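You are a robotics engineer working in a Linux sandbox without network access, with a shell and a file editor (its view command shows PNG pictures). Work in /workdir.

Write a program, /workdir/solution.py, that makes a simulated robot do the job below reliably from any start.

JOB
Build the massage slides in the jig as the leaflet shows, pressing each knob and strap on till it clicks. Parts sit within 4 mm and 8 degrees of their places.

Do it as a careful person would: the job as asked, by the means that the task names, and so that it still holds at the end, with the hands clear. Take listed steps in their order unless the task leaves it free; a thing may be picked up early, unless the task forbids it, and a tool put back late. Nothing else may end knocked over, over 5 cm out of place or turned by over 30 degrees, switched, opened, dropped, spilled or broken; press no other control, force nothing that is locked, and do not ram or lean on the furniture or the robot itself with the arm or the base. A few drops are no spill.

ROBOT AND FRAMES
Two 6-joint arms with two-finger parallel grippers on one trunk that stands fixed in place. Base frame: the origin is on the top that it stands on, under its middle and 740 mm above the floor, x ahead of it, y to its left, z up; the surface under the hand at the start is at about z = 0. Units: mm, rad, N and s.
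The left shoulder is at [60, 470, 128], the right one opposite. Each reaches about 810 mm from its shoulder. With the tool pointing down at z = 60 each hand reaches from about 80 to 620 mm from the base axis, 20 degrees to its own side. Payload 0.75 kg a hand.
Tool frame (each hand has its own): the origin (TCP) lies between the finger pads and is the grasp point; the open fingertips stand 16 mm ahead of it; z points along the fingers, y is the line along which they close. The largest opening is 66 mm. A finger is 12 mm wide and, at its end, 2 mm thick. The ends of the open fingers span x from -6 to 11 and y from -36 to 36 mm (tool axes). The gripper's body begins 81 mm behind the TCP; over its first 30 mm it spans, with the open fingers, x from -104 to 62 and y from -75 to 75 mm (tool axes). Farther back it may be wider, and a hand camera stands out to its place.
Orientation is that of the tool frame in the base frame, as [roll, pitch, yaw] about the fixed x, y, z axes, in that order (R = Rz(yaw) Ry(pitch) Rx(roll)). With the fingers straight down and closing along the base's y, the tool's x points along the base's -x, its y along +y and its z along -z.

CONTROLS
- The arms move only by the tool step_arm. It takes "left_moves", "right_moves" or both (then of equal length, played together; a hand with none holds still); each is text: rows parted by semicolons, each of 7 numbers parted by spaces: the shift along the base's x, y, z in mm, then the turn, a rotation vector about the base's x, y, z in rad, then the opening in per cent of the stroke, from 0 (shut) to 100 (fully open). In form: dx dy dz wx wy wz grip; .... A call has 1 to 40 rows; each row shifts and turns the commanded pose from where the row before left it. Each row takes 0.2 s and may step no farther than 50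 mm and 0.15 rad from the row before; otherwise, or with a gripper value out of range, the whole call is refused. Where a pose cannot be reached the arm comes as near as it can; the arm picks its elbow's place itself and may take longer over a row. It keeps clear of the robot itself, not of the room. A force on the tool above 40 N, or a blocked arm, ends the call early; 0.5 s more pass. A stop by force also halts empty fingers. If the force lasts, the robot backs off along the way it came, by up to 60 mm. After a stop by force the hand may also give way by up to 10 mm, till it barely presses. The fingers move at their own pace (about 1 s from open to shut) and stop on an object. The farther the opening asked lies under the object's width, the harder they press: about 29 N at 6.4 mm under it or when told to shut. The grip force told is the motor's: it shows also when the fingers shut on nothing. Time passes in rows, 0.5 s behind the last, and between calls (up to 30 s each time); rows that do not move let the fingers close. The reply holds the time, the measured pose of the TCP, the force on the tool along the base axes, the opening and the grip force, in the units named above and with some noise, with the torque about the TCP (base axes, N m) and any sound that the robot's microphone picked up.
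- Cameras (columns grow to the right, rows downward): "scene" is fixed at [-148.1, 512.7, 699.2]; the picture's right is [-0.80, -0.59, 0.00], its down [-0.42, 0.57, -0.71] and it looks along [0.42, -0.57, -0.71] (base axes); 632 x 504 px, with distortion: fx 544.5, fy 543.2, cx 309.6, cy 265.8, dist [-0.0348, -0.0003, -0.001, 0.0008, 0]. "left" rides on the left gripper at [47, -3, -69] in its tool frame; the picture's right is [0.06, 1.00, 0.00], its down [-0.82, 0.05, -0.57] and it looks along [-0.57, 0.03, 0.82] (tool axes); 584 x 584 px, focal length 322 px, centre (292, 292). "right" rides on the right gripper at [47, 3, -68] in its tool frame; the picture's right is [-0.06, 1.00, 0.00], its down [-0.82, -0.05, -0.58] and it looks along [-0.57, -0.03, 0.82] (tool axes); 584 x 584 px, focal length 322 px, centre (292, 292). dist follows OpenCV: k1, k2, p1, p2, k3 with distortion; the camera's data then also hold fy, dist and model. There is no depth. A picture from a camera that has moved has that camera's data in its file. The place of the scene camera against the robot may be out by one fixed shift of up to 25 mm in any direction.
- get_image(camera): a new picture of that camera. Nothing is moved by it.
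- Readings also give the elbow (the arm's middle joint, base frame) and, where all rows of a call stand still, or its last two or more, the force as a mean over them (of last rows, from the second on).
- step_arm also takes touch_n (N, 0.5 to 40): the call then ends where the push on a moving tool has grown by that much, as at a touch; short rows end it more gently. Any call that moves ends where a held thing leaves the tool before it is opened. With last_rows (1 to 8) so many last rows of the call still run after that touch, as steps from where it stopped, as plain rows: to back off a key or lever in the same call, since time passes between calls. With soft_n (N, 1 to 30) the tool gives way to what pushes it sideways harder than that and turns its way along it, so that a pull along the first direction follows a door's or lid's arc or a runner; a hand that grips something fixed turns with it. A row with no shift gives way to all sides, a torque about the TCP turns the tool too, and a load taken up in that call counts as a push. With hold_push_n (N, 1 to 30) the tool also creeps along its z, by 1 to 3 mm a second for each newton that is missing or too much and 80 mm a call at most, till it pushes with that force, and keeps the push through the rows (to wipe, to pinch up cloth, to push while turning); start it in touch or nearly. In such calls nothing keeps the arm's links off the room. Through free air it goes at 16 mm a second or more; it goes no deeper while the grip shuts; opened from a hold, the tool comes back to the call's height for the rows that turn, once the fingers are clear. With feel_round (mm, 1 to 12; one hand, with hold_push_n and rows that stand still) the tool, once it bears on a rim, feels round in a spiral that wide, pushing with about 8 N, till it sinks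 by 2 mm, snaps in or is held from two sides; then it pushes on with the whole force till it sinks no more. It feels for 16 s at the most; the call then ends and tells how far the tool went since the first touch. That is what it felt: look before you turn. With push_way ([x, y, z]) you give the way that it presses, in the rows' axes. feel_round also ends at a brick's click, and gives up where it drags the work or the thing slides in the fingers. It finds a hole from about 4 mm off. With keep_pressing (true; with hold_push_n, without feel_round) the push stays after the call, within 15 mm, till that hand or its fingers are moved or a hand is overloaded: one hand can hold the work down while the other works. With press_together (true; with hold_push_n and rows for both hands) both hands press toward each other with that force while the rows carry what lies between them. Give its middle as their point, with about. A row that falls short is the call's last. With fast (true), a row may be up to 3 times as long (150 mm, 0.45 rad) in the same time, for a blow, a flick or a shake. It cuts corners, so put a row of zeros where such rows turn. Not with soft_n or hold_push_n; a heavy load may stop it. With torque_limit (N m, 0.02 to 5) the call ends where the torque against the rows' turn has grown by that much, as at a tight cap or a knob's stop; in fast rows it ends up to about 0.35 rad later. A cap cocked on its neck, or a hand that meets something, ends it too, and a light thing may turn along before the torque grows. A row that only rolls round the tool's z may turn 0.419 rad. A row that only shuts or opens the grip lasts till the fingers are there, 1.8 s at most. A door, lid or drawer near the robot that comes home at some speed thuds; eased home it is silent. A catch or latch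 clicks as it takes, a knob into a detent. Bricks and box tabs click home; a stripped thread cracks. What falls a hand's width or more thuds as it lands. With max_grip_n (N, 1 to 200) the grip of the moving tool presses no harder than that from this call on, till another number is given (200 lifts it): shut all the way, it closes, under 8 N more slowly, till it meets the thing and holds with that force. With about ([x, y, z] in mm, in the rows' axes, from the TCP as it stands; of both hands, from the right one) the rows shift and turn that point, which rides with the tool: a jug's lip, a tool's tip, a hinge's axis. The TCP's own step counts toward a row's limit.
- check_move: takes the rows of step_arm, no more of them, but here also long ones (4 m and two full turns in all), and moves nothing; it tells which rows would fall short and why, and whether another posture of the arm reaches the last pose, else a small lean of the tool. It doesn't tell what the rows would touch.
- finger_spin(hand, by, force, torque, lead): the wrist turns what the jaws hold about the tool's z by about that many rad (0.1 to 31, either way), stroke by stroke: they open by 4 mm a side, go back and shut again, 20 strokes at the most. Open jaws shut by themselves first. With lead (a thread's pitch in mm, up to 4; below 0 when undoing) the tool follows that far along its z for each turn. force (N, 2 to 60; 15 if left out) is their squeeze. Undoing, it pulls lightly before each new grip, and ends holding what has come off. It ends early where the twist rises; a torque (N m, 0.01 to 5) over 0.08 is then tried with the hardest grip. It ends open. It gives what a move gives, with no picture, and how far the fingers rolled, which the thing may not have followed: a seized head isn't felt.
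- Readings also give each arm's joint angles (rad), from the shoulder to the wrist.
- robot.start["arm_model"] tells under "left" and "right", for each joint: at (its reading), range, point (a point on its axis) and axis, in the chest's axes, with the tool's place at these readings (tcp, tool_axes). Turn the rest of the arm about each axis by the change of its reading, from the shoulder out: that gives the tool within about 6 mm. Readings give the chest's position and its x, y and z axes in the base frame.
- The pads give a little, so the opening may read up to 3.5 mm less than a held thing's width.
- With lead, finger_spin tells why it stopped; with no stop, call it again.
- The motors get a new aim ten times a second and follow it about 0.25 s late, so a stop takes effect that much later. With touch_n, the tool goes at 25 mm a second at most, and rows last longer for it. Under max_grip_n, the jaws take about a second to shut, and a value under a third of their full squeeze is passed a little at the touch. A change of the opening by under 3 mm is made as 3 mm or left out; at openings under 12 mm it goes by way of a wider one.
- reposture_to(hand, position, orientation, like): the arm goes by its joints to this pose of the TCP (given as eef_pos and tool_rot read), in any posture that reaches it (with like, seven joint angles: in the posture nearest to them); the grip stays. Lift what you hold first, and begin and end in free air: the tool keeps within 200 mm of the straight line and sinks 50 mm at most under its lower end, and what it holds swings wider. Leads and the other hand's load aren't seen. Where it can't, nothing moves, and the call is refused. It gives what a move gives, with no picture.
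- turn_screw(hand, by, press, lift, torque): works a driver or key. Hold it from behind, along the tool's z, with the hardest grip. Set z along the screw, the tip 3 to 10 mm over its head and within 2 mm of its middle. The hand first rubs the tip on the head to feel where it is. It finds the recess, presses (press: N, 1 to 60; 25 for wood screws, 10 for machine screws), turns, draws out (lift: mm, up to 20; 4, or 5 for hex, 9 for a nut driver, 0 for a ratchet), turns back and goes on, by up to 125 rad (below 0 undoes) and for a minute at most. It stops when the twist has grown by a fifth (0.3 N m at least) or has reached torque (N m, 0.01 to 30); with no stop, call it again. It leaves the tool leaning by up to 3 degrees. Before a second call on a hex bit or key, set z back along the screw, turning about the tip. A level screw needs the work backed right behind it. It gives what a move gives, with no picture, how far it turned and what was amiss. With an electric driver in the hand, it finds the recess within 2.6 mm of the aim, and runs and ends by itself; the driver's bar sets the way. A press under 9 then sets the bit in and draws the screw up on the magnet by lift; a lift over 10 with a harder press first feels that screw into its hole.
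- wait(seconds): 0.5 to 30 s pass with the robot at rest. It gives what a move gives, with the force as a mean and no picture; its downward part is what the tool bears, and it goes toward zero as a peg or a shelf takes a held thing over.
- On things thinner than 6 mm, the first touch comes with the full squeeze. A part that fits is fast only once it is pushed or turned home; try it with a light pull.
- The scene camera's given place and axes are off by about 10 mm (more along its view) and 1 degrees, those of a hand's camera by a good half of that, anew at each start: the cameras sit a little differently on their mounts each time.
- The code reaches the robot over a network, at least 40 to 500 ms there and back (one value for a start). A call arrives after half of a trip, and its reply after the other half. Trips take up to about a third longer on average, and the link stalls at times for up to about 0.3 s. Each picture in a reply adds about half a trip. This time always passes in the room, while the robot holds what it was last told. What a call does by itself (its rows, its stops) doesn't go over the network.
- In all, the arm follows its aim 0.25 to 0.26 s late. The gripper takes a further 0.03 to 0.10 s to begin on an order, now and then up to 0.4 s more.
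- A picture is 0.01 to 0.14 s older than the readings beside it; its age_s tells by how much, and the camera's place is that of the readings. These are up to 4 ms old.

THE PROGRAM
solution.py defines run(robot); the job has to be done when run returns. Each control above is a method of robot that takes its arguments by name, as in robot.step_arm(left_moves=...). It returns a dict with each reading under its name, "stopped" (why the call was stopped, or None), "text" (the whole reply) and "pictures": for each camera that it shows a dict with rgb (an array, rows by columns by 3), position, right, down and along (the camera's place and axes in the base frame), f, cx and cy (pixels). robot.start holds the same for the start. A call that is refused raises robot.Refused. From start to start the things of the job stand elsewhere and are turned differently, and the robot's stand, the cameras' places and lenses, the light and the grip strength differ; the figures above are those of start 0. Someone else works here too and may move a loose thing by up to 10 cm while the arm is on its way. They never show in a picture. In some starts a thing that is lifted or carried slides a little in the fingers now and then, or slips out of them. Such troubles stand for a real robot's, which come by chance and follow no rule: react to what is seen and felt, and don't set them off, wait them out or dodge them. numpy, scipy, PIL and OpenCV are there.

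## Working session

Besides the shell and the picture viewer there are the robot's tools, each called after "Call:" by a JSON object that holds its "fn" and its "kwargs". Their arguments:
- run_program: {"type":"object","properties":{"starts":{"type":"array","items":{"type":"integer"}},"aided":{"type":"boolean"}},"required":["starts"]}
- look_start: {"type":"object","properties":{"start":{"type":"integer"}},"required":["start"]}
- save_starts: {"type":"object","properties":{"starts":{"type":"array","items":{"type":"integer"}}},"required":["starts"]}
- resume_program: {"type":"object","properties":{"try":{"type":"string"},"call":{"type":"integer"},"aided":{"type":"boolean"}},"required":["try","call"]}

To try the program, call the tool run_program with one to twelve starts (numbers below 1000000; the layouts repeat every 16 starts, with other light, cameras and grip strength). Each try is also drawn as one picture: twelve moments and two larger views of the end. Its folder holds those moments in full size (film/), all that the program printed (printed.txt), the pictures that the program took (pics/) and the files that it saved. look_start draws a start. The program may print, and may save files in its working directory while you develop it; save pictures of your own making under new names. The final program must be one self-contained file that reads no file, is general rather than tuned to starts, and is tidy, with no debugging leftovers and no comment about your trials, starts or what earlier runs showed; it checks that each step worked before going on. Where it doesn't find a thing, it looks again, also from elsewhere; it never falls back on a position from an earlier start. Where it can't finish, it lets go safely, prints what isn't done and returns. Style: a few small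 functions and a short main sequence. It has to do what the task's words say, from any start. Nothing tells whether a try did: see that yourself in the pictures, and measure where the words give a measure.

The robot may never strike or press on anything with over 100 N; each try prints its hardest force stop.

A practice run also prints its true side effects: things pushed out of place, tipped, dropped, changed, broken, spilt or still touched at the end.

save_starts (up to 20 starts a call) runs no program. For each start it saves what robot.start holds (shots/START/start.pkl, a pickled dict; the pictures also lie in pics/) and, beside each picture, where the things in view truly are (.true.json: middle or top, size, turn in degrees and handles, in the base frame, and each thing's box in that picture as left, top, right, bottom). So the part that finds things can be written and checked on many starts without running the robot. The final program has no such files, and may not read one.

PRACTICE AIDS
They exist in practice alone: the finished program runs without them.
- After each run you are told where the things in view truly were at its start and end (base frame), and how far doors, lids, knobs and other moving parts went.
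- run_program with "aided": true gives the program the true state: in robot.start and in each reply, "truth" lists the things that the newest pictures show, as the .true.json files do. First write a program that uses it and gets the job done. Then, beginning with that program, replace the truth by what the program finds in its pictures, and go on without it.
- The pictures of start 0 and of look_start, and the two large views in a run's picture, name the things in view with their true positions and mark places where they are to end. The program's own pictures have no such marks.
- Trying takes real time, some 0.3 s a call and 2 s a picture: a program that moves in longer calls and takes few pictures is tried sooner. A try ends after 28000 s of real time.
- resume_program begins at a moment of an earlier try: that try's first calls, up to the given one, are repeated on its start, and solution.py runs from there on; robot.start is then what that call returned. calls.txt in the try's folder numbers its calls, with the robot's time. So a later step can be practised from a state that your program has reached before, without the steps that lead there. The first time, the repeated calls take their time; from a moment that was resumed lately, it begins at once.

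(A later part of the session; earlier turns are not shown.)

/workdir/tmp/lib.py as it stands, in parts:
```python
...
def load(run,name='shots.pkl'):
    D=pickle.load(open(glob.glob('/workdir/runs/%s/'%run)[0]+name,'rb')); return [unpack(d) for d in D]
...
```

```bash
cd /workdir; cat src/world.py
```

```text
# ---------------------------------------------------------------- the bench

# Places (x, outward y) and leans of a hand from which its side of the table is surveyed.
SURVEY = [(170, 690, 0), (300, 660, 0), (260, 420, 0), (400, 480, -0.2), (400, 200, -0.2), (300, 170, 0), (170, 200, 0)]
UPRIGHT_YAWS = np.radians(np.arange(-130, -49, 4))
WORK_AREA = np.array([(25, -690), (720, 560)])      # x in the base frame, y counted from the jig


class Step:
    """A step of the leaflet: a part of some kind goes to a seat on a base, which is the jig or a sole."""

    def __init__(self, kind, base, seat):
        self.kind, self.base, self.seat = kind, base, frame(seat)
        self.done, self.moves, self.failures = False, 0, 0


def leaflet_steps():
    return ([Step(kind, JIG, (POCKET_X * MIRROR[foot], 0, SOLE_HEIGHT)) for foot, kind in SOLES.items()]
            + [Step(KNOBS[colour], SOLES[foot], (x * MIRROR[foot], y, 0))
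               for colour, foot in product(KNOBS, SOLES) for x, y, c in PEGS if c == colour]
            + [Step(STRAP, sole, (0, SLOT_Y, 0)) for sole in SOLES.values()])


class Thing:
    """Something on the table, and where it was last seen."""

    def __init__(self, kind, pose):
        self.kind, self.pose = kind, pose

    @property
    def at(self):
        return centre_of(self.kind, self.pose)

    @property
    def boxes(self):
        return [box(self.pose, *block) for block in self.kind.blocks]

    @property
    def upright(self):
        return self.pose[2, 2] > 0.9

    @property
    def shape(self):
        return self.kind.solid, self.pose


class Bench:
    """The two arms and all that is known about the table."""

    def __init__(self, robot):
        self.arms = [Arm(robot, side) for side in SHOULDER]
        self.jig = self.working = None
        self.steps, self.things, self.shots, self.misses = leaflet_steps(), [], [], []
        self.dice = np.random.default_rng(0)

    @property
    def to_do(self):
        return [step for step in self.steps if not step.done]

    def step_of(self, sole):
        return next(step for step in self.steps if step.kind is sole.kind)

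    def place_of(self, step):
        return self.all(step.base)[0].pose @ step.seat

    def all(self, *kinds):
        """The known things of some kinds, but for the knobs and straps that are fast on a sole."""
        return [t for t in self.things if t.kind in kinds]

    def riders(self, things):
        """The knobs and straps that are fast on any of these things."""
        return [Thing(step.kind, t.pose @ step.seat) for t, step in product(things, self.steps)
                if step.done and is_sole(step.base) and step.base is t.kind]

    def shapes(self, kinds, but=None, above=-np.inf):
        """The shapes of all things of some kinds, loose or fast, whose middle is above a height."""
        return [t.shape for t in self.things + self.riders(self.things)
                if t.kind in kinds and t is not but and t.at[2] > above]

    def missing(self, kinds, spare=0):
        """Those of the kinds of which not all parts are known."""
        fast = [step.kind for step in self.steps if step.done and is_sole(step.base)]
        return [kind for kind in kinds if len(self.all(kind)) + fast.count(kind) < kind.count + spare]

    def obstacles(self, but=None):
        things = [t for t in self.things if t is not but]
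        return [TABLE] + [b for t in things + self.riders(things) for b in t.boxes]

    def backdrop(self, kind):
        """The shapes against which a part's outline does not show."""
        if kind is not STRAP:
            return []
        return ([(rim, self.jig.pose) for rim in RIMS] + [(ARM_FOOT, frame(p * (1, 1, 0))) for p in SHOULDER.values()]
                + [(slot, sole.pose) for slot, sole in product(SLOTS, self.all(*SOLES.values()))]
                + [t.shape for t in self.riders(self.things) if t.kind is STRAP])

    def in_work_area(self, pts):
        p = pts[..., :2] - (0, self.jig.at[1])
        return ((p > WORK_AREA[0]) & (p < WORK_AREA[1])).all(-1)

    def levels(self, point, spread=0.0, but=None):
        """The heights of all that a small part could lie on, within some way of a point."""
        return {0} | {round(t.pose[2, 3] + high[2]) for t in self.all(JIG, TRAY, *SOLES.values()) if t is not but
                      for (_, high), (B, half) in zip(t.kind.blocks, t.boxes)
                      if (abs(apply(B, point)) < half + spread)[:2].all()}

    def is_awkward(self, thing):
        """Whether it is a knob that has fallen over, or that lies where it may be leaning on something."""
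        if not is_knob(thing.kind):
            return False
        around = apply(thing.pose, moved(circle(0, 0, thing.kind.balls[0][3] + 1)[0], z=2))
        return not thing.upright or thing.pose[2, 3] > 6 or distance(around, self.obstacles(thing)).min() < 0

    def go(self, arm, goal, within=6.0, load=None):
        """Take one arm to a pose, with the other one out of its way. `load` is the part that it holds."""
        if self.working not in (None, arm):
            self.park(self.working)
        self.working = arm
        if arm.adrift:
            arm.take_aim()
        balls = hand_balls(max(arm.opening, arm.grip))
        if load:
            carried = np.array(load.kind.balls, float)
            carried[:, :3] = apply(inv(arm.pose) @ load.pose, carried[:, :3])
            balls = np.vstack([balls, carried])
        arm.run(route(arm, goal, balls, self.obstacles(load)), within)

    def park(self, arm):
        self.go(arm, frame((280, -MIRROR[arm.side] * 620, 320), tool_down(0)), 20)
        self.working = None

    def leave(self):
        """Set down whatever is still held, right where it is, and take the hand away."""
        arm = self.working
        if arm and arm.grip == 0:
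            arm.send(arm.line(arm.pose, raised(arm.pose, 18 - arm.pose[2, 3])), touch_n=6)
            arm.set_grip(FULL_OPENING)
        if arm:
            persist(self.park, arm, arm)

    def look_from(self, arm, T):
        arm.grip = FULL_OPENING
        with suppress(Trouble):
            self.go(arm, T, 12)
        return arm.look()

    def look_at(self, point, distances=(240, 300)):
        """A picture of a place, from one of the easier viewpoints."""
        choices = []
        for arm in self.arms:
            views, lean = viewpoints(arm, point, distances, self.obstacles())
            cost = 3 * lean + abs(arm.joints(views)) @ (0, 0, 0, 1, 0, 0.4) + 0.6 * (arm is not self.working)
            choices += zip(cost + views[:, 2, 3] / 150 + self.dice.random(len(cost)), [arm] * len(cost), views)
        if choices:
            return self.look_from(*min(choices, key=lambda c: c[0])[1:])

    def collect(self, kind, sights, spare=0):
        """Add the parts of a kind that are new in some pictures. `sights` holds (picture, place, spread)."""
        fits = []
        for shot, near, spread in sights:
            view = shot.without(self.shapes([kind, LEAFLET]) + self.backdrop(kind), ['red', 'green'] * is_sole(kind))
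            if is_knob(kind):
                fits += [f for level in self.levels(near, spread) for f in spot(view, kind, near, spread, level)
                         if max(self.levels(centre_of(kind, f.pose))) == level]
            else:
                fits += spot(view, kind, near, spread)
                if not fits and kind in PARTS and spread < 200:
                    fits += spot_propped(view, kind, near, spread)
        for found in sorted(fits, key=lambda f: -f.count * f.share ** 3):
            new = Thing(kind, found.pose)
            taken = ROBOT + [b for t in self.things + self.riders(self.things) if t.kind is kind for b in t.boxes]
            doubts = sum(t.kind is kind and norm(t.at - new.at) < 15 for t in self.misses)
            if self.missing([kind], spare) and self.in_work_area(new.at) and distance(new.at, taken) > 5 and doubts < 2:
                self.things.append(new)
                LOG('  found', kind.name, new.at, 'up', new.pose[2, 2], found.share, found.count, 'truth', near_truth(new))

    def hunt(self, kinds, hints):
        """Look at the hinted places, then at ever farther ones, until no part of those kinds is missing."""
        grid = [np.array((x, y + self.jig.at[1], 0)) for x in (100, 250, 400, 550) for y in range(-600, 501, 180)]
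        grid.sort(key=lambda p: norm(p - hints).min())
        for count in (4, len(grid), len(grid)):
            for point in [*hints, *hints, *grid[:count]]:
                if not self.missing(kinds):
                    return
                LOG('  hunt', [k.name for k in self.missing(kinds)], point)
                shot = self.look_at(point)
                KEEP(shot, 'hunt', self.missing(kinds)[0], frame(point))
                for kind in self.missing([*kinds, *(t.kind for t in self.misses)]) if shot else []:
                    self.collect(kind, [(shot, point, 170)])
            self.misses = []
        if self.missing(kinds):
            raise Trouble('a %s was not found' % self.missing(kinds)[0].name)

    def lose(self, thing):
        self.things.remove(thing)
        self.misses.append(thing)

    def inspect(self, knob):
        """Find a knob and its loose neighbours anew from close above, where it shows how they lie. Gives the knob."""
        shot = self.look_at(knob.at, (150, 180, 220))
        if not shot:
            raise Trouble('a %s lies out of reach' % knob.kind.name)
        near = [t for t in self.all(*KNOBS.values()) if norm(t.at - knob.at) < 45]
        self.things = [t for t in self.things if t not in near]
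        for kind in KNOBS.values():
            self.collect(kind, [(shot, knob.at, 56)], spare=1)
        self.misses += [t for t in near if self.missing([t.kind])]
        again = [t for t in self.all(knob.kind) if norm(t.at - knob.at) < 30]
        KEEP(shot, 'inspect', knob.kind, again[0].pose if again else knob.pose)
        if not again:
            raise Trouble('the %s is not where it was' % knob.kind.name)
        return min(again, key=lambda t: norm(t.at - knob.at))

    def survey(self, height):
        """Look over the whole table with each hand's camera, and find the jig."""
        self.park(self.arms[1])
        self.shots = []
        for arm in self.arms:
            shots = [self.look_from(arm, frame((x, -MIRROR[arm.side] * y, height), tool_down(0, lean)))
                     for x, y, lean in SURVEY]
            arm.learn_camera(shots)
            self.shots += shots
        self.find_jig()

    def recalibrate(self):
        self.jig.pose = calibrate(self.arms, self.jig.pose)
        for shot in self.shots:
            shot.develop()

    def find_jig(self):
        fits = [f for shot in self.shots for f in spot_jig(shot, (330, 0), 520)]
        if not fits:
            raise Trouble('the jig was not found')
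        self.jig = Thing(JIG, max(fits, key=lambda f: f.count).pose)
        self.things = [self.jig]
        for found in fits:
            if norm(found.pose[:3, 3] - self.jig.at) < 150:
                note(found.shot, JIG, found.pose)
        for shot, kind in product(self.shots, SOLES.values()):
            for found in spot(shot, kind, *sight_of(shot)[1:]):
                note(shot, kind, found.pose, SOLE_HEIGHT)
        self.recalibrate()

    def find_leaflet(self):
        shots = [s for s in self.shots if np.isnan([seen.level for seen in s.arm.sightings]).any()]
        _, T = search(shots, LEAFLET_PROBES, apply(self.jig.pose, (0, 220, 0)), 170, UPRIGHT_YAWS, 5)[0]
        best = max((fit(s, T, leaflet_marks, [15, 15, 3, 0.01, 0.01, 0.06], (10, 8, 5, 3, 2)) for s in shots),
                   key=lambda f: f.count * f.share)
        self.things.append(Thing(LEAFLET, (best.pose if agrees(best, LEAFLET) else T) @ LEAFLET_FACE))

    def calibrate_on(self, arm, thing, count):
        """Look at the jig or a sole from postures that differ as much as they can."""
        views, lean = viewpoints(arm, thing.at, (240, 320, 420), self.obstacles())
        q = arm.joints(views)
        easy = (abs(q[:, 5]) < 2.0) & (abs(q[:, 3]) < 0.7) & (views[:, 2, 3] < 330)
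        views, q, lean = views[easy], q[easy], lean[easy]
        taken, picks = [s.q for s in arm.sightings] or [arm.q], []
        for _ in range(min(count, len(views))):
            picks.append((norm((q[:, None] - taken) * (2, 2, 2, 1.5, 1, 0.6)).min(1) - lean).argmax())
            taken.append(q[picks[-1]])
        for i in sorted(picks, key=lambda i: q[i, 5]):
            shot = self.look_from(arm, views[i])
            self.shots.append(shot)
            for found in spot_jig(shot, thing.at, 100) if thing is self.jig else spot(shot, thing.kind, thing.at, 140):
                note(shot, thing.kind, found.pose, np.nan if thing is self.jig else SOLE_HEIGHT)
        self.recalibrate()
        LOG('calibrated', arm.side, thing.kind.name, len(picks), len(arm.sightings), self.jig.pose[:2, 3], np.degrees(arm.errors[:6]), arm.errors[6:9], np.degrees(arm.errors[9:]))

    def take_stock(self, kinds):
        """Find the large parts anew, in the pictures so far and, if need be, in more."""
        self.things = self.all(JIG, LEAFLET)
        for kind in kinds:
            self.collect(kind, [sight_of(shot) for shot in self.shots])
        self.hunt(kinds, apply(self.jig.pose, [(400, 0, 0), (-400, 0, 0)]))

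    def get_to_know(self):
        """Survey the table, calibrate both arms, and find all the parts."""
        persist(self.survey, 330, 290, 310)
        self.find_leaflet()
        self.take_stock(SOLES.values())
        for arm in self.arms[::-1]:
            self.calibrate_on(arm, self.jig, 5)
            self.calibrate_on(arm, min(self.all(*SOLES.values()), key=lambda t: norm(t.at - SHOULDER[arm.side])), 3)
        self.take_stock([*SOLES.values(), TRAY, STRAP])
        self.hunt(KNOBS.values(), np.array([t.at for t in self.all(TRAY)]))

    def free_stops(self, thing):
        """Poses in which a part could be laid down on the bare table, no farther from upright than it is now."""
        kind, boxes = thing.kind, self.obstacles(thing)[1:] + ROBOT
        spots = np.array([[(x, y + self.jig.at[1], 0)] for x in range(70, 480, 40) for y in range(-520, 441, 40)])
        poses = np.concatenate([frame(spots, rot(Z, turns(min(12, len(rest.yaws))))).reshape(-1, 4, 4) @ pose
                                for rest in kind.rests for pose in rest.poses if pose[2, 2] > thing.pose[2, 2] - 0.5])
        balls = np.array(kind.balls, float)
        poses = poses[self.in_work_area(apply(poses, balls[:, :3]) - (25, 0, 0)).all(1)]
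        poses = poses[clearance(poses, balls, boxes) > 22]
        return self.dice.permutation(poses)[:700]

    def plan(self, thing, goal, failures):
        """The next move of a part: straight to its goal where that is easy, else by way of the best stops."""
        ends, boxes, direct = np.array([thing.pose, goal]), self.obstacles(thing), not self.is_awkward(thing)
        hop = direct and first_hop(self.arms, thing.kind, ends, boxes, failures)
        if not hop or hop.cost > 5:
            hop = first_hop(self.arms, thing.kind, np.vstack([ends, self.free_stops(thing)]), boxes, failures, direct)
        if not hop:
            raise Trouble('no way was found for a %s' % thing.kind.name)
        return hop


def sight_of(shot):
    """A picture with the place that it shows best, and how far round it."""
    return shot, shot.on_plane(shot.centre * (1, 0.65), 0), int(shot.pose[2, 3])


def spot_jig(shot, near, spread):
    score, T = search([shot], JIG_PROBES, near, spread, UPRIGHT_YAWS, JIG.cell)[0]
    found = score > 0.2 and fit(shot, raised(T, JIG_HEIGHT), jig_marks, [15] * 3 + [0.06] * 3, (10, 10, 6, 4, 3, 2))
    return [found] if found and found.share > 0.7 else []
```

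```bash
cd /workdir; cat src/plan.py; cat src/work.py
```

```text
# ---------------------------------------------------------------- keeping clear of things

def box(T, low, high):
    return inv(T @ frame(np.add(low, high) / 2)), np.subtract(high, low) / 2


TABLE = box(frame(), (-900, -1500, -100), (1500, 1500, 0))
ROBOT = [box(frame(), (-55, -55, 0), (55, 55, 900))] + [
    box(frame(SHOULDER[side] * (1, 1, 0), rot(Z, a)), (-103, -43, 0), (103, 43, 140))
    for side in SHOULDER for a in np.radians([0, 45, 90, 135])]


def hand_balls(opening):
    """The hand as balls: x, y, z in the tool frame, and radius."""
    y = opening / 2
    half = [(3, y + 2, 13, 3), (3, y + 6, 0, 8), (0, y + 12, -20, 14), (0, y + 20, -50, 22), (0, 55, -100, 25),
            (40, 30, -100, 22), (-84, 12, -105, 25)]
    return np.array(half + [(x, -y, z, r) for x, y, z, r in half] +
                    [(50, 0, -80, 14), (-45, 0, -100, 25), (-60, 0, -145, 40), (0, 0, -150, 45), (0, 0, -205, 48)])


def distance(pts, boxes):
    """Signed distance from points to the nearest box."""
    nearest = np.inf
    for B, half in boxes:
        d = abs(apply(B, pts)) - half
        nearest = np.minimum(nearest, norm(np.maximum(d, 0)) + np.minimum(d.max(-1), 0))
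    return nearest


def clearance(T, balls, boxes):
    return (distance(apply(T, balls[:, :3]), boxes) - balls[:, 3]).min(-1)


def route(arm, goal, balls, boxes):
    """The shortest way of the joints to a pose that keeps well clear, rising and drawing in as far as needed."""
    def drawn_back(T):
        inward = (SHOULDER[arm.side] - T[:3, 3]) * (1, 1, 0)
        reach = norm(inward)
        return [frame(inward / reach * min(d, max(0, reach - 260)) + (0, 0, min(up, max(0, 330 - T[2, 3])))) @ T
                for d, up in ((0, 0), (0, 40), (20, 90), (80, 30), (90, 140), (180, 230))]

    def cost(path):
        T = arm.true_pose(path)
        steps = norm(np.diff(T[:, :3, 3], axis=0, prepend=here[None, :3, 3])) + 5
        tight = np.maximum(0, 22 - clearance(T, balls, boxes + ROBOT)) / 5
        return (steps * (1 + tight ** 2 + 3000 * np.maximum(0, -arm.slack(T)))).sum()

    here = arm.pose
    return min((np.vstack([arm.line(here, a), arm.arc(a, b), arm.line(b, goal)])
                for a, b in product(drawn_back(here), drawn_back(goal))), key=cost)


def viewpoints(arm, point, distances, boxes):
    """The poses that the arm can take from which its camera sees a point well, and how far each leans."""
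    yaw, lean, away = np.array(list(product(np.radians(np.arange(-180, 180, 15)), np.radians(np.arange(-50, 21, 10)),
                                            distances))).T
    T = frame(point, tool_down(yaw, lean)) @ frame(-arm.mount[:3, 3] - away[:, None] * (-0.27, 0, 0.96))
    good = (arm.slack(T) > 0.06) & (clearance(T, hand_balls(FULL_OPENING), boxes + ROBOT) > 35)
    return T[good], abs(lean[good])


# ---------------------------------------------------------------- choosing arm, grip and way

BACK = frame((0, 0, -50))
Hop = namedtuple('Hop', 'arm grip local target last cost')


def grip_costs(arm, kind, poses, boxes, failures):
    """For each pose of a part and each grip: the cost of the best of the grip's symmetric forms, and which that is.

    In the first pose, where the part lies now, a cramped grip will do. After failures, chance has a say."""
    T = poses[:, None, None] @ kind.symmetries @ np.array([grip.pose for grip in kind.grips])[:, None]
    q = arm.joints(T)
    slack = np.min([arm.slack(P) for P in (T, T @ BACK, raised(T, 45))], 0)
    cost = np.where(slack > 0, 0.2 * abs(q[..., 5]) + 0.5 * abs(q[..., 3]) + 10 * np.maximum(0, 0.15 - slack), np.inf)
    cost += min(failures, 5) * np.random.default_rng(failures).random(cost.shape[1:])
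    for i, grip in enumerate(kind.grips):
        cost[:, i][T[:, i, :, 2, 2] > -grip.steep] = np.inf
        reached = np.isfinite(cost[:, i])
        tools = np.stack([T[:, i][reached], T[:, i][reached] @ BACK])
        room, own = (clearance(tools, hand_balls(grip.opening), b).min(0) for b in (boxes, ROBOT))
        tight = np.maximum(0, 2 - room) + 20 * (room < -2) + np.maximum(0, 15 - own) / 2
        least_room = np.where(reached.nonzero()[0] == 0, -15, -2)
        cost[:, i][reached] += np.where((room > least_room) & (own > -12), grip.cost + tight, np.inf)
    return cost.min(2), cost.argmin(2)


def first_hop(arms, kind, poses, boxes, failures, direct=True):
    """The first move on the cheapest way of a part from the first pose to the second; the others are possible stops."""
    cost, form = (np.hstack(x) for x in zip(*(grip_costs(arm, kind, poses, boxes, failures) for arm in arms)))
    cost[2:] += np.maximum(0, 70 - clearance(poses[2:], np.array(kind.balls, float), boxes[1:] + ROBOT))[:, None] / 80
    to_go = np.where([grip.final for _ in arms for grip in kind.grips], cost[1], np.inf)
    target = np.ones(len(to_go), int)
    for by_choice in (True, True, True, direct) if len(poses) > 2 else ():
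        by_stop = cost[2:] + (cost[2:] + to_go).min(1, keepdims=True) + 5
        as_before = by_choice & (to_go <= by_stop.min(0))
        target, to_go = np.where(as_before, target, by_stop.argmin(0) + 2), np.where(as_before, to_go, by_stop.min(0))
    best = (cost[0] + to_go).argmin()
    LOG('  plan', kind.name, len(poses), 'cost', cost[0, best], to_go[best], 'grip', divmod(best, len(kind.grips)), 'to', target[best], poses[target[best]][:3, 3], np.degrees(yaw_of(poses[target[best]])))
    if np.isfinite(cost[0, best] + to_go[best]):
        arm, grip = arms[best // len(kind.grips)], kind.grips[best % len(kind.grips)]
        here, there = kind.symmetries[form[[0, target[best]], best]]
        return Hop(arm, grip, here @ grip.pose, poses[target[best]] @ there @ inv(here), target[best] == 1,
                   cost[0, best] + to_go[best])


# ---------------------------------------------------------------- handling a part

# Where to aim a press: toward the shoulder, as a push drags the hand outward, and aside.
AIMS = [(0.5, 0), (1.3, 0), (0.5, 1), (0.5, -1), (-0.3, 0)]


class Errand:
    """One arm takes a part and brings it to its place, or to a stop on the way there."""

    def __init__(self, bench, step, thing):
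        self.bench, self.step, self.thing, self.kind = bench, step, thing, thing.kind
        self.hop = bench.plan(thing, bench.place_of(step), step.failures)
        self.arm, self.base, self.origin = self.hop.arm, bench.all(step.base)[0], thing.pose
        self.held, self.measured = None, False      # the part's pose in the tool frame, and whether a picture gave it
        self.sounds_before = len(self.arm.sounds)

    def run(self):
        shot = self.approach()
        if is_sole(self.kind) and self.lies_in_pocket(shot):
            self.step.done = True
            return
        self.take()
        if not self.hop.last:
            self.set_down(self.hop.target)
        elif is_sole(self.kind):
            self.lay_in(self.bring_over())
        else:
            self.press_on(self.bring_over())

    def find_lying(self, shot, shift):
        """Bring the part's pose up to date. Gives the shift and turn from where it was thought to be."""
        bench, thing, kind = self.bench, self.thing, self.kind
        if is_knob(kind) and not thing.upright:
            return np.zeros(6)
        shot = shot.without(bench.shapes(PARTS, thing, thing.at[2] - 12) + bench.backdrop(kind))
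        found = refit(shot, kind, thing.pose, shift)
        if is_knob(kind) or not agrees(found, kind):
            for other in spot(shot, kind, thing.at, 15, max(bench.levels(thing.at, 0, thing)))[:1]:
                found = other if likelihood(other) > likelihood(found) + 0.1 else found
        LOG('  lying', self.kind.name, found.share, found.count, gap(self.thing.pose, found.pose), 'truth', near_truth(Thing(self.kind, found.pose)))
        KEEP(shot, 'lying', self.kind, found.pose)
        if found.share < min(0.65, kind.least) or found.count < 25:
            bench.lose(thing)
            raise Trouble('the %s is not where it was' % kind.name)
        change, thing.pose = gap(thing.pose, found.pose), found.pose
        return change

    def find_held(self):
        """Take a picture, and measure in it how the part sits in the fingers, in which it may have slid."""
        shot, kind, grip = self.arm.look(), self.kind, self.hop.grip
        if not self.holds():
            raise Trouble('the %s has slipped out of the fingers' % kind.name)
        self.thing.pose = shot.tool @ self.held
        if is_knob(kind) and not grip.final:
            return shot
        view = shot.without(self.bench.backdrop(kind) + [t.shape for t in self.bench.riders([self.thing])])
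        merit, held = spot_held(view, kind, grip, self.held, self.measured)
        LOG('  held', merit, gap(self.held, held), held[:3, 3], 'open', self.arm.opening)
        KEEP(view, 'held', kind, shot.tool @ held, squash=(grip.squashes, grip.width))
        if merit > (0.55 if grip.final else 0.8):
            self.held, self.measured, self.thing.pose = held, True, shot.tool @ held
        elif grip.final:
            raise Trouble('the %s does not sit well in the fingers' % kind.name)
        return shot

    def find_base(self, shot):
        """Bring the pose of the jig or of a sole in it up to date. A sole that is not seen has to be laid in anew."""
        def near(T):
            return fit(shot, T, base.kind.marks, [3] * 3 + [0.015] * 3, (12, 8, 5, 3, 2))

        bench, base = self.bench, self.base
        shot = shot.without(bench.shapes(PARTS, base, base.at[2]))
        found = near(base.pose)
        if found.share < 0.85 and is_sole(base.kind):
            starts = [frame((x, y, 0)) @ base.pose for x, y in product((-4, 0, 4), repeat=2)]
            found = max([found, *map(near, starts)], key=lambda f: f.share * f.count)
        LOG('  base', found.share, found.count, gap(base.pose, found.pose))
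        KEEP(shot, 'base', base.kind, found.pose)
        if agrees(found, base.kind):
            base.pose = found.pose
        elif is_sole(base.kind):
            bench.step_of(base).done = False
            raise Trouble('the %s is not seen under the %s' % (base.kind.name, self.kind.name))

    def lies_in_pocket(self, shot):
        view = shot.without(self.bench.shapes(PARTS))
        jig = fit(view, self.base.pose, jig_marks, [3] * 3 + [0.015] * 3, (8, 5, 3, 2))
        off = gap(jig.pose @ self.step.seat, self.thing.pose)
        LOG('  seated', jig.share, jig.count, off)
        return norm(off[:2]) < 4.5 and off[2] < 2.5 and norm(off[3:]) < 0.035

    def holds(self):
        return self.arm.grip == 0 and self.arm.opening > 0.3 * self.hop.grip.width

    def clicked(self):
        return self.arm.sounds[self.sounds_before:][-1:] == ['snap']

    def approach(self):
        """Bring the open hand near the part, and see that it is still there. Gives the picture."""
        self.arm.grip = self.hop.grip.opening
        self.bench.go(self.arm, self.thing.pose @ self.hop.local @ BACK, 3)
        shot = self.arm.look()
        change = self.find_lying(shot, 8)
        if norm(change[:3]) > 15 or norm(change[3:]) > 0.2:
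            raise Trouble('the %s has been moved' % self.kind.name)
        return shot

    def take(self):
        arm, self.origin = self.arm, self.thing.pose
        arm.move(self.origin @ self.hop.local @ frame((0, 0, -22)), 2)
        arm.move(self.origin @ self.hop.local, 1.2)
        self.held = inv(arm.pose) @ self.origin
        arm.set_grip(0)
        LOG('  gripped', arm.opening, arm.force, gap(self.origin @ self.hop.local, arm.pose))
        if not self.holds():
            raise Trouble('the fingers shut beside the %s' % self.kind.name)
        arm.move(raised(arm.pose, 40), 6)
        self.find_held()

    def carry_over(self, pose, height):
        self.thing.pose = self.arm.pose @ self.held
        self.bench.go(self.arm, raised(pose, height) @ inv(self.held), 2.5, self.thing)

    def height_over(self, pose):
        return (self.arm.pose @ self.held)[2, 3] - pose[2, 3]

    def lower(self, pose, heights):
        """Go down in short steps, each of which makes up for the error of the one before, until the part bears."""
        for height in heights:
            q = self.arm.steer(raised(pose, height) @ inv(self.held), self.held[:3, 3])
            if not self.arm.follow([q], height > self.kind.entry):
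                raise Trouble('the %s was stopped on its way down' % self.kind.name)
            LOG('   down', height, (self.arm.pose @ self.held)[:3, 3] - pose[:3, 3], self.arm.force)
            if self.height_over(pose) > height + 3 and self.arm.force[2] > 7:
                return

    def release(self):
        """Open the fingers and draw back."""
        self.thing.pose = self.arm.pose @ self.held
        self.arm.relax()
        self.arm.set_grip(self.hop.grip.opening)
        with suppress(Trouble):
            self.arm.move(self.arm.pose @ BACK, 8)

    def set_down(self, pose):
        self.carry_over(pose, 35)
        self.find_held()
        self.lower(pose, (20, 14, 10, 6, 3, 0, -3))
        self.release()
        self.find_lying(self.arm.look(), 8)

    def bring_over(self):
        """Carry the part to above its place. Gives its seat on the base, turned the way in which it is held."""
        form = inv(self.bench.place_of(self.step)) @ self.hop.target
        seat = self.step.seat @ min(self.kind.symmetries, key=lambda S: norm(gap(form, S)[3:]))
        self.carry_over(self.base.pose @ seat, self.kind.hovers[0])
        self.find_base(self.find_held())
        return seat

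    def align(self, seat):
        """Hover just over the part's place and measure both in one picture. Gives the part's goal."""
        self.arm.move(raised(self.base.pose @ seat, self.kind.hovers[1]) @ inv(self.held), 1.5)
        self.find_base(self.find_held())
        return self.base.pose @ seat

    def lay_in(self, seat):
        """Lower a sole into its pocket, and see that it lies flat in it."""
        goal = self.align(seat)
        self.lower(goal, (10, 7.5, 4, 0, -3))
        self.release()
        shot, self.thing.pose = self.arm.look(), goal
        self.find_lying(shot, 4)
        if not self.lies_in_pocket(shot):
            raise Trouble('the %s does not lie flat in its pocket' % self.kind.name)
        self.step.done = True

    def press(self, goal):
        """Lower the part and push till it clicks: firmly once it has begun to go in, else only lightly."""
        arm, entry = self.arm, self.kind.entry
        self.lower(goal, (entry + 2.5, entry + 0.5, *np.arange(entry - 2, -1.5, -2.5)))
        for _ in range(14):
            height = self.height_over(goal)
            if self.clicked() or height < -4 or norm(arm.force) > 32 or height > entry - 2.5 and arm.force[2] > 10:
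                return
            if not arm.push(6):
                raise Trouble('the push on the %s was stopped' % self.kind.name)
            LOG('   push', (arm.pose @ self.held)[:3, 3] - goal[:3, 3], arm.force)

    def press_on(self, seat):
        """Press a knob or strap on till it clicks, at a few aims in turn."""
        for inward, aside in AIMS:
            goal = self.align(seat)
            self.press(frame(rot(Z, self.arm.q[0]) @ (-inward, aside, 0)) @ goal)
            if self.clicked():
                return self.let_go()
            LOG('   rim', inward, aside)
        raise Trouble('the %s did not click' % self.kind.name)

    def let_go(self):
        """A part that has clicked on and stays on when the fingers open is done with; any other must be found anew."""
        self.release()
        if self.clicked():
            self.step.done = True
            self.bench.things.remove(self.thing)
        else:
            self.bench.lose(self.thing)

    def give_up(self, rise):
        """After trouble: lay a part that is still held, and not yet fast, back where it came from."""
        if self.arm.grip == 0:
            self.arm.set_grip(0)
            if self.clicked() or not self.holds():
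                return self.let_go()
            if self.arm.adrift:
                self.arm.take_aim()
            self.arm.move(raised(self.arm.pose, rise), 8)
            self.carry_over(self.origin, 35)
            self.lower(self.origin, (20, 15, 10, 6, 3, 0))
            self.release()


# ---------------------------------------------------------------- the job

MOST_MOVES = 30


def choose(bench, kind):
    """The loose part of a kind to move next: one that may be in the way, else the one that makes all the ways short."""
    bench.hunt([kind], np.array([bench.jig.at] + [t.at for t in bench.misses if t.kind is kind])[-1:] * (1, 1, 0))
    loose = bench.all(kind)
    for thing in filter(bench.is_awkward, loose):
        return thing
    goals = [bench.place_of(step)[:3, 3] for step in bench.to_do if step.kind is kind]
    return loose[optimize.linear_sum_assignment([[norm(t.at - goal) ** 2 for t in loose] for goal in goals])[1][0]]


def work_on(bench, step):
    """Make one move toward the end of a step."""
    step.moves += 1
    if step.moves > MOST_MOVES:
        raise Trouble('a %s could not be put in its place' % step.kind.name)
    thing, errand = choose(bench, step.kind), None
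    STATE(bench, bench.steps.index(step))
    try:
        if bench.is_awkward(thing) or is_knob(thing.kind) and step.failures:
            thing = bench.inspect(thing)
        errand = Errand(bench, step, thing)
        errand.run()
    except Trouble as why:
        print('Trying again: %s.' % why)
        LOG('TROUBLE', why)
        step.failures += 1
        if errand:
            persist(errand.give_up, 20, 40, 10)


def all_fast(bench):
    """Whether every knob and strap has clicked on, and none has been heard to come off since."""
    sounds = [sound for arm in bench.arms for sound in arm.sounds]
    return sounds.count('snap') - sounds.count('pop') >= len(bench.riders(bench.things))


def run(robot):
    bench = Bench(robot)
    try:
        bench.get_to_know()
        while bench.to_do:
            work_on(bench, bench.to_do[0])
        print('Both slides are built.' if all_fast(bench) else 'Not done: a part was heard to come loose again.')
    except Exception as why:        # whatever stops the job, the hands must let go safely
        print('Stopped: %s. Not in place: %s.' % (why, ', '.join(step.kind.name for step in bench.to_do)))
    with suppress(Trouble, robot.Refused):
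        bench.leave()
```

```bash
cd /workdir; cat src/kin.py; cat tmp/sim.py; cat tmp/t31.py; cat tmp/rnd.py; cat final.py
```

```text
"""Builds the two massage slides in their jig: the soles, then the red, green and white knobs, then the straps.

Everything is found with the hand cameras, by fitting models of the things to the pictures, and the arms' errors are
calibrated on the jig. Each part is looked at before it is taken, measured in the fingers, lined up with its place in
one picture and pressed until it clicks. A part that has gone is searched for. Lengths are in mm, poses are 4 x 4
matrices in the base frame. The main sequence is run(), at the end.
"""
import re
from collections import namedtuple
from contextlib import suppress
from copy import copy
from itertools import product

import cv2
import numpy as np
from scipy import ndimage, optimize
from scipy.spatial.transform import Rotation

# ---------------------------------------------------------------- geometry (all of it also takes stacks of poses)

X, Y, Z = range(3)


def rot(axis, angle):
    R = np.zeros(np.shape(angle) + (3, 3))
    i, j = (axis + 1) % 3, (axis + 2) % 3
    R[..., axis, axis] = 1
    R[..., i, i] = R[..., j, j] = np.cos(angle)
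    R[..., j, i], R[..., i, j] = np.sin(angle), -np.sin(angle)
    return R


def turn(vec):
    return Rotation.from_rotvec(vec).as_matrix()


def turn_of(R):
    return Rotation.from_matrix(R).as_rotvec()


def frame(p=(0, 0, 0), R=np.eye(3)):
    T = np.zeros(np.broadcast_shapes(np.shape(p)[:-1], np.shape(R)[:-2]) + (4, 4))
    T[..., :3, :3], T[..., :3, 3], T[..., 3, 3] = R, p, 1
    return T


def inv(T):
    return np.linalg.inv(T)


def apply(T, pts):
    shift = T[:3, 3] if T.ndim == 2 else T[..., None, :3, 3]
    return np.asarray(pts, float) @ np.swapaxes(T[..., :3, :3], -1, -2) + shift


def nudge(x):
    """The pose for a shift and a rotation vector."""
    return frame(x[..., :3], turn(x[..., 3:]))


def gap(A, B):
    """The shift and turn that lead from pose A to pose B, in A's axes."""
    D = inv(A) @ B
    return np.concatenate([D[..., :3, 3], turn_of(D[..., :3, :3])], -1)


def raised(T, height):
    return frame((0, 0, height)) @ T


def yaw_of(T):
    return np.arctan2(T[..., 1, 0], T[..., 0, 0])


def norm(v):
    return np.linalg.norm(v, axis=-1)


def tool_down(yaw, lean=0.0):
    """Fingers down; the camera looks toward `yaw`; a positive lean swings it toward the vertical."""
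    return rot(Z, yaw) @ rot(Y, lean) @ np.diag([-1.0, 1.0, -1.0])


# ---------------------------------------------------------------- arm kinematics

UPPER_ARM, FOREARM, HAND = 305.9, 300.0, 199.7
SHOULDER = {'left': np.array([60.0, 470.0, 128.0]), 'right': np.array([60.0, -470.0, 128.0])}
WRIST_TO_TOOL = np.array([[0, 0, 1.0], [0, 1.0, 0], [-1.0, 0, 0]])


def forward(side, q):
    """Tool pose for joints (waist, upper-arm rise, elbow bend, forearm roll, wrist bend, wrist roll)."""
    upper = rot(Z, q[..., 0]) @ rot(Y, -q[..., 1])
    fore = upper @ rot(Y, q[..., 2])
    hand = fore @ rot(X, q[..., 3]) @ rot(Y, q[..., 4]) @ rot(X, q[..., 5])
    return frame(SHOULDER[side] + UPPER_ARM * upper[..., 0] + FOREARM * fore[..., 0] + HAND * hand[..., 0],
                 hand @ WRIST_TO_TOOL)


def inverse(side, T):
    """Joints for a tool pose, with the elbow up; for a pose that is too far, those of the straight arm."""
    hand = T[..., :3, :3] @ WRIST_TO_TOOL.T
    d = T[..., :3, 3] - HAND * hand[..., 0] - SHOULDER[side]
    c = np.clip((norm(d) ** 2 - UPPER_ARM ** 2 - FOREARM ** 2) / (2 * UPPER_ARM * FOREARM), -1, 1)
    waist, bend = np.arctan2(d[..., 1], d[..., 0]), np.arccos(c)
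    rise = np.arctan2(d[..., 2], norm(d[..., :2])) + np.arctan2(FOREARM * np.sin(bend), UPPER_ARM + FOREARM * c)
    W = rot(Y, rise - bend) @ rot(Z, -waist) @ hand
    return np.stack([waist, rise, bend, np.arctan2(W[..., 1, 0], -W[..., 2, 0]),
                     np.arccos(np.clip(W[..., 0, 0], -1, 1)), np.arctan2(W[..., 0, 1], W[..., 0, 2])], -1)
from lib import *
K={**KINDS,'leaflet':LEAFLET}
def bench_of(run):
    D=states(run)[0]
    b=Bench.__new__(Bench); b.dice=np.random.default_rng(0); b.arms=[]; b.misses=[]; b.steps=leaflet_steps()
    for v in D['arms']: a=Arm.__new__(Arm); vars(a).update(v); b.arms.append(a)
    b.things=[Thing(K[t[0]],t[1]) for t in D['things']]; b.jig=b.all(JIG)[0]
    return b
RUNS=['018_start0','018_start5']+['020_start%d'%n for n in (13,17,18,19,20,22,23,24,26,27,28,30)]
if __name__=='__main__':
  for run in sys.argv[1:] or RUNS:
    b=bench_of(run); out=[]; t0=time.time()
    for i,st in enumerate(b.steps):
        t=choose(b,st.kind); goal=b.all(st.base)[0].pose@st.seat; o=[]
        for _ in range(6):
            h=b.plan(t,goal,0)
            if not h: o.append('NONE'); break
            g=[g is h.grip for g in st.kind.grips].index(True)
            own=min(clearance(P@h.local,hand_balls(h.grip.opening),ROBOT) for P in (t.pose,h.target))
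            o.append('%s%d'%(h.arm.side[0],g)+('' if h.last else '@%d,%d,%d'%tuple(h.target[:3,3]))+('!%d'%own if own<10 else '')); t.pose=h.target
            if h.last: break
        t.pose=goal; st.done=True; st.base is JIG or b.things.remove(t)
        if i<2 or i>17 or len(o)>1 or o[0][1]!='0': out.append('%d:'%i+'>'.join(o))
    print(run,'yj %d'%b.jig.at[1],' '.join(out),'%ds'%(time.time()-t0),flush=True)
from sim import *
def cam(n, run='031_start150'): return camera_in(json.load(open(glob.glob('/workdir/runs/%s/pics/%03d_*.json' % (run, n))[0])))
b = bench_of('028_start102'); arm = b.arms[0]; arm.errors[:] = 0
b.things = [t for t in b.things if t.kind in (JIG, LEAFLET, TRAY)]
mount = arm.stated_mount; H = hand_balls(30)
SIGN = [box(frame(), (575, 333, 0), (605, 497, 85)), box(frame(), (527, 333, 0), (655, 497, 35))]
def show(tag, T):
    P = apply(T, H[:, :3]); d = distance(P, SIGN) - H[:, 3]; print(tag, T[:3, 3].round(), 'z', T[:3, 2], 'gap', d.min().round(), 'ball', H[d.argmin()], P[d.argmin()].round())
A = cam(717) @ inv(mount); show('approach', A); show('grip', A @ inv(BACK)); C = cam(727) @ inv(mount); show('lifted', C)
arm.q = arm.joints(C); goal = cam(732) @ inv(mount)
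for T in arm.true_pose(route(arm, goal, H, b.obstacles()))[:24:3]: show('carry', T)
"""Random places for soles and straps: is there always a plan?"""
from sim import *
rng = np.random.default_rng(int(sys.argv[1])); bad = 0; hops = []
for trial in range(int(sys.argv[2])):
    run = '028_start%d' % rng.choice([105, 97, 96, 98, 108, 101, 110]); b = bench_of(run); yj = b.jig.at[1]
    which = rng.choice([0, 1, 18, 19]); st = b.steps[which]
    if which > 1:
        for s in b.steps[:18]:
            t = b.all(s.kind)[0]; t.pose = b.place_of(s); s.done = True; s.base is JIG or b.things.remove(t)
        t = sorted(b.all(STRAP), key=lambda t: t.at[1])[which - 18]
    else:
        t = b.all(st.kind)[0]
    side = 1 if which % 2 else -1
    while True:
        p = (rng.uniform(100, 540), yj + side * rng.uniform(300, 520), 0) if which < 2 else (rng.uniform(350, 650), yj + side * rng.uniform(170, 480), 0)
        t.pose = frame(p, rot(Z, rng.uniform(0, 7))) @ st.kind.rests[0].poses[0]
        if clearance(t.pose, np.array(st.kind.balls, float), b.obstacles(t)[1:] + ROBOT) > 12: break
    first = t.pose; goal = b.place_of(st)
    for k in range(6):
        try: h = b.plan(t, goal, 0)
        except Trouble:
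            bad += 1; print('NO WAY', run, 'yj %d' % yj, st.kind.name, 'hop', k, np.round(p[:2]), round(np.degrees(yaw_of(first))), 'reach', [int(norm((np.array(p) - s)[:2])) for s in SHOULDER.values()], flush=True); break
        t.pose = h.target
        if h.last: hops.append(k + 1); break
    else: print('LOOP', run, st.kind.name, p)
print('bad', bad, 'hops', np.bincount(hops))
"""Builds the final solution.py from src (no logging hooks) and lints it a little."""
import ast, re, sys, builtins
parts = 'kin vis models arm kinds calib plan world work'.split()
text = ''.join(open('/workdir/src/%s.py' % p).read() for p in parts)
text = ''.join(l for l in text.splitlines(True) if not re.match(r'\s*(LOG|KEEP|STATE|JOINTS)\(', l))
tree = ast.parse(text)
open(sys.argv[1] if len(sys.argv) > 1 else '/workdir/solution.py', 'w').write(text)
print(len(text.splitlines()), 'lines')
for i, l in enumerate(text.splitlines(), 1):
    if len(l) > 120: print('long', i, len(l), l[:90])
    if l != l.rstrip(): print('trailing', i)
loads = {n.id for n in ast.walk(tree) if isinstance(n, ast.Name) and isinstance(n.ctx, ast.Load)}
attrs = {n.attr for n in ast.walk(tree) if isinstance(n, ast.Attribute) and isinstance(n.ctx, ast.Load)}
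defined = set(dir(builtins))
for n in ast.walk(tree):
    if isinstance(n, (ast.FunctionDef, ast.ClassDef)):
        defined.add(n.name)
        if n.name not in loads | attrs and not n.name.startswith('__') and n.name != 'run': print('unused def', n.name)
    if isinstance(n, ast.Name) and isinstance(n.ctx, ast.Store):
        defined.add(n.id)
        if n.id not in loads and n.id != '_': print('unused name', n.id, n.lineno)
    if isinstance(n, ast.Attribute) and isinstance(n.ctx, ast.Store) and n.attr not in attrs: print('unused attr', n.attr, n.lineno)
    if isinstance(n, ast.arg): defined.add(n.arg)
    if isinstance(n, ast.ExceptHandler) and n.name: defined.add(n.name)
    if isinstance(n, ast.alias):
        name = n.asname or n.name; defined.add(name)
        if name not in loads: print('unused import', name)
    if isinstance(n, ast.FunctionDef):
        ld = {m.id for m in ast.walk(n) if isinstance(m, ast.Name) and isinstance(m.ctx, ast.Load)}
        st = {m.id for m in ast.walk(n) if isinstance(m, ast.Name) and isinstance(m.ctx, ast.Store)} | {a.arg for a in n.args.args}
        if st - ld - {'_', 'self'}: print('unused in', n.name, st - ld - {'_', 'self'})
        if n.end_lineno - n.lineno > 24: print('big', n.name, n.end_lineno - n.lineno + 1)
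print('undefined', loads - defined)
```

```bash
cd /workdir; ls shots | head -30; ls shots/6 shots/6/pics 2>/dev/null; python3 - <<'E'
import json,glob
for s in range(16):
    names=set()
    for f in glob.glob(f'shots/{s}/pics/*.true.json'):
        d=json.load(open(f))
        L=d if isinstance(d,list) else d.get('things',d)
        for t in L:
            n=t.get('name') if isinstance(t,dict) else t
            names.add(n)
            if 'sample' in str(n) or 'sign' in str(n) or 'charm' in str(n): print(s,f[-20:],t)
    print(s,len(names))
E
ls runs/031_start150
```

```text
0
1
10
1005
11
12
13
14
15
16
2
21
3
37
4
5
6
7
8
9
shots/6:
pics
start.pkl

shots/6/pics:
000_left.json
000_left.png
000_left.true.json
000_right.json
000_right.png
000_right.true.json
000_scene.json
000_scene.png
000_scene.true.json
0 6
1 6
2 6
3 6
4 6
5 6
6 6
7 6
8 6
9 6
10 6
11 6
12 6
13 6
14 6
15 6
calls.txt
film
film.png
pics
printed.txt
solution.py
```

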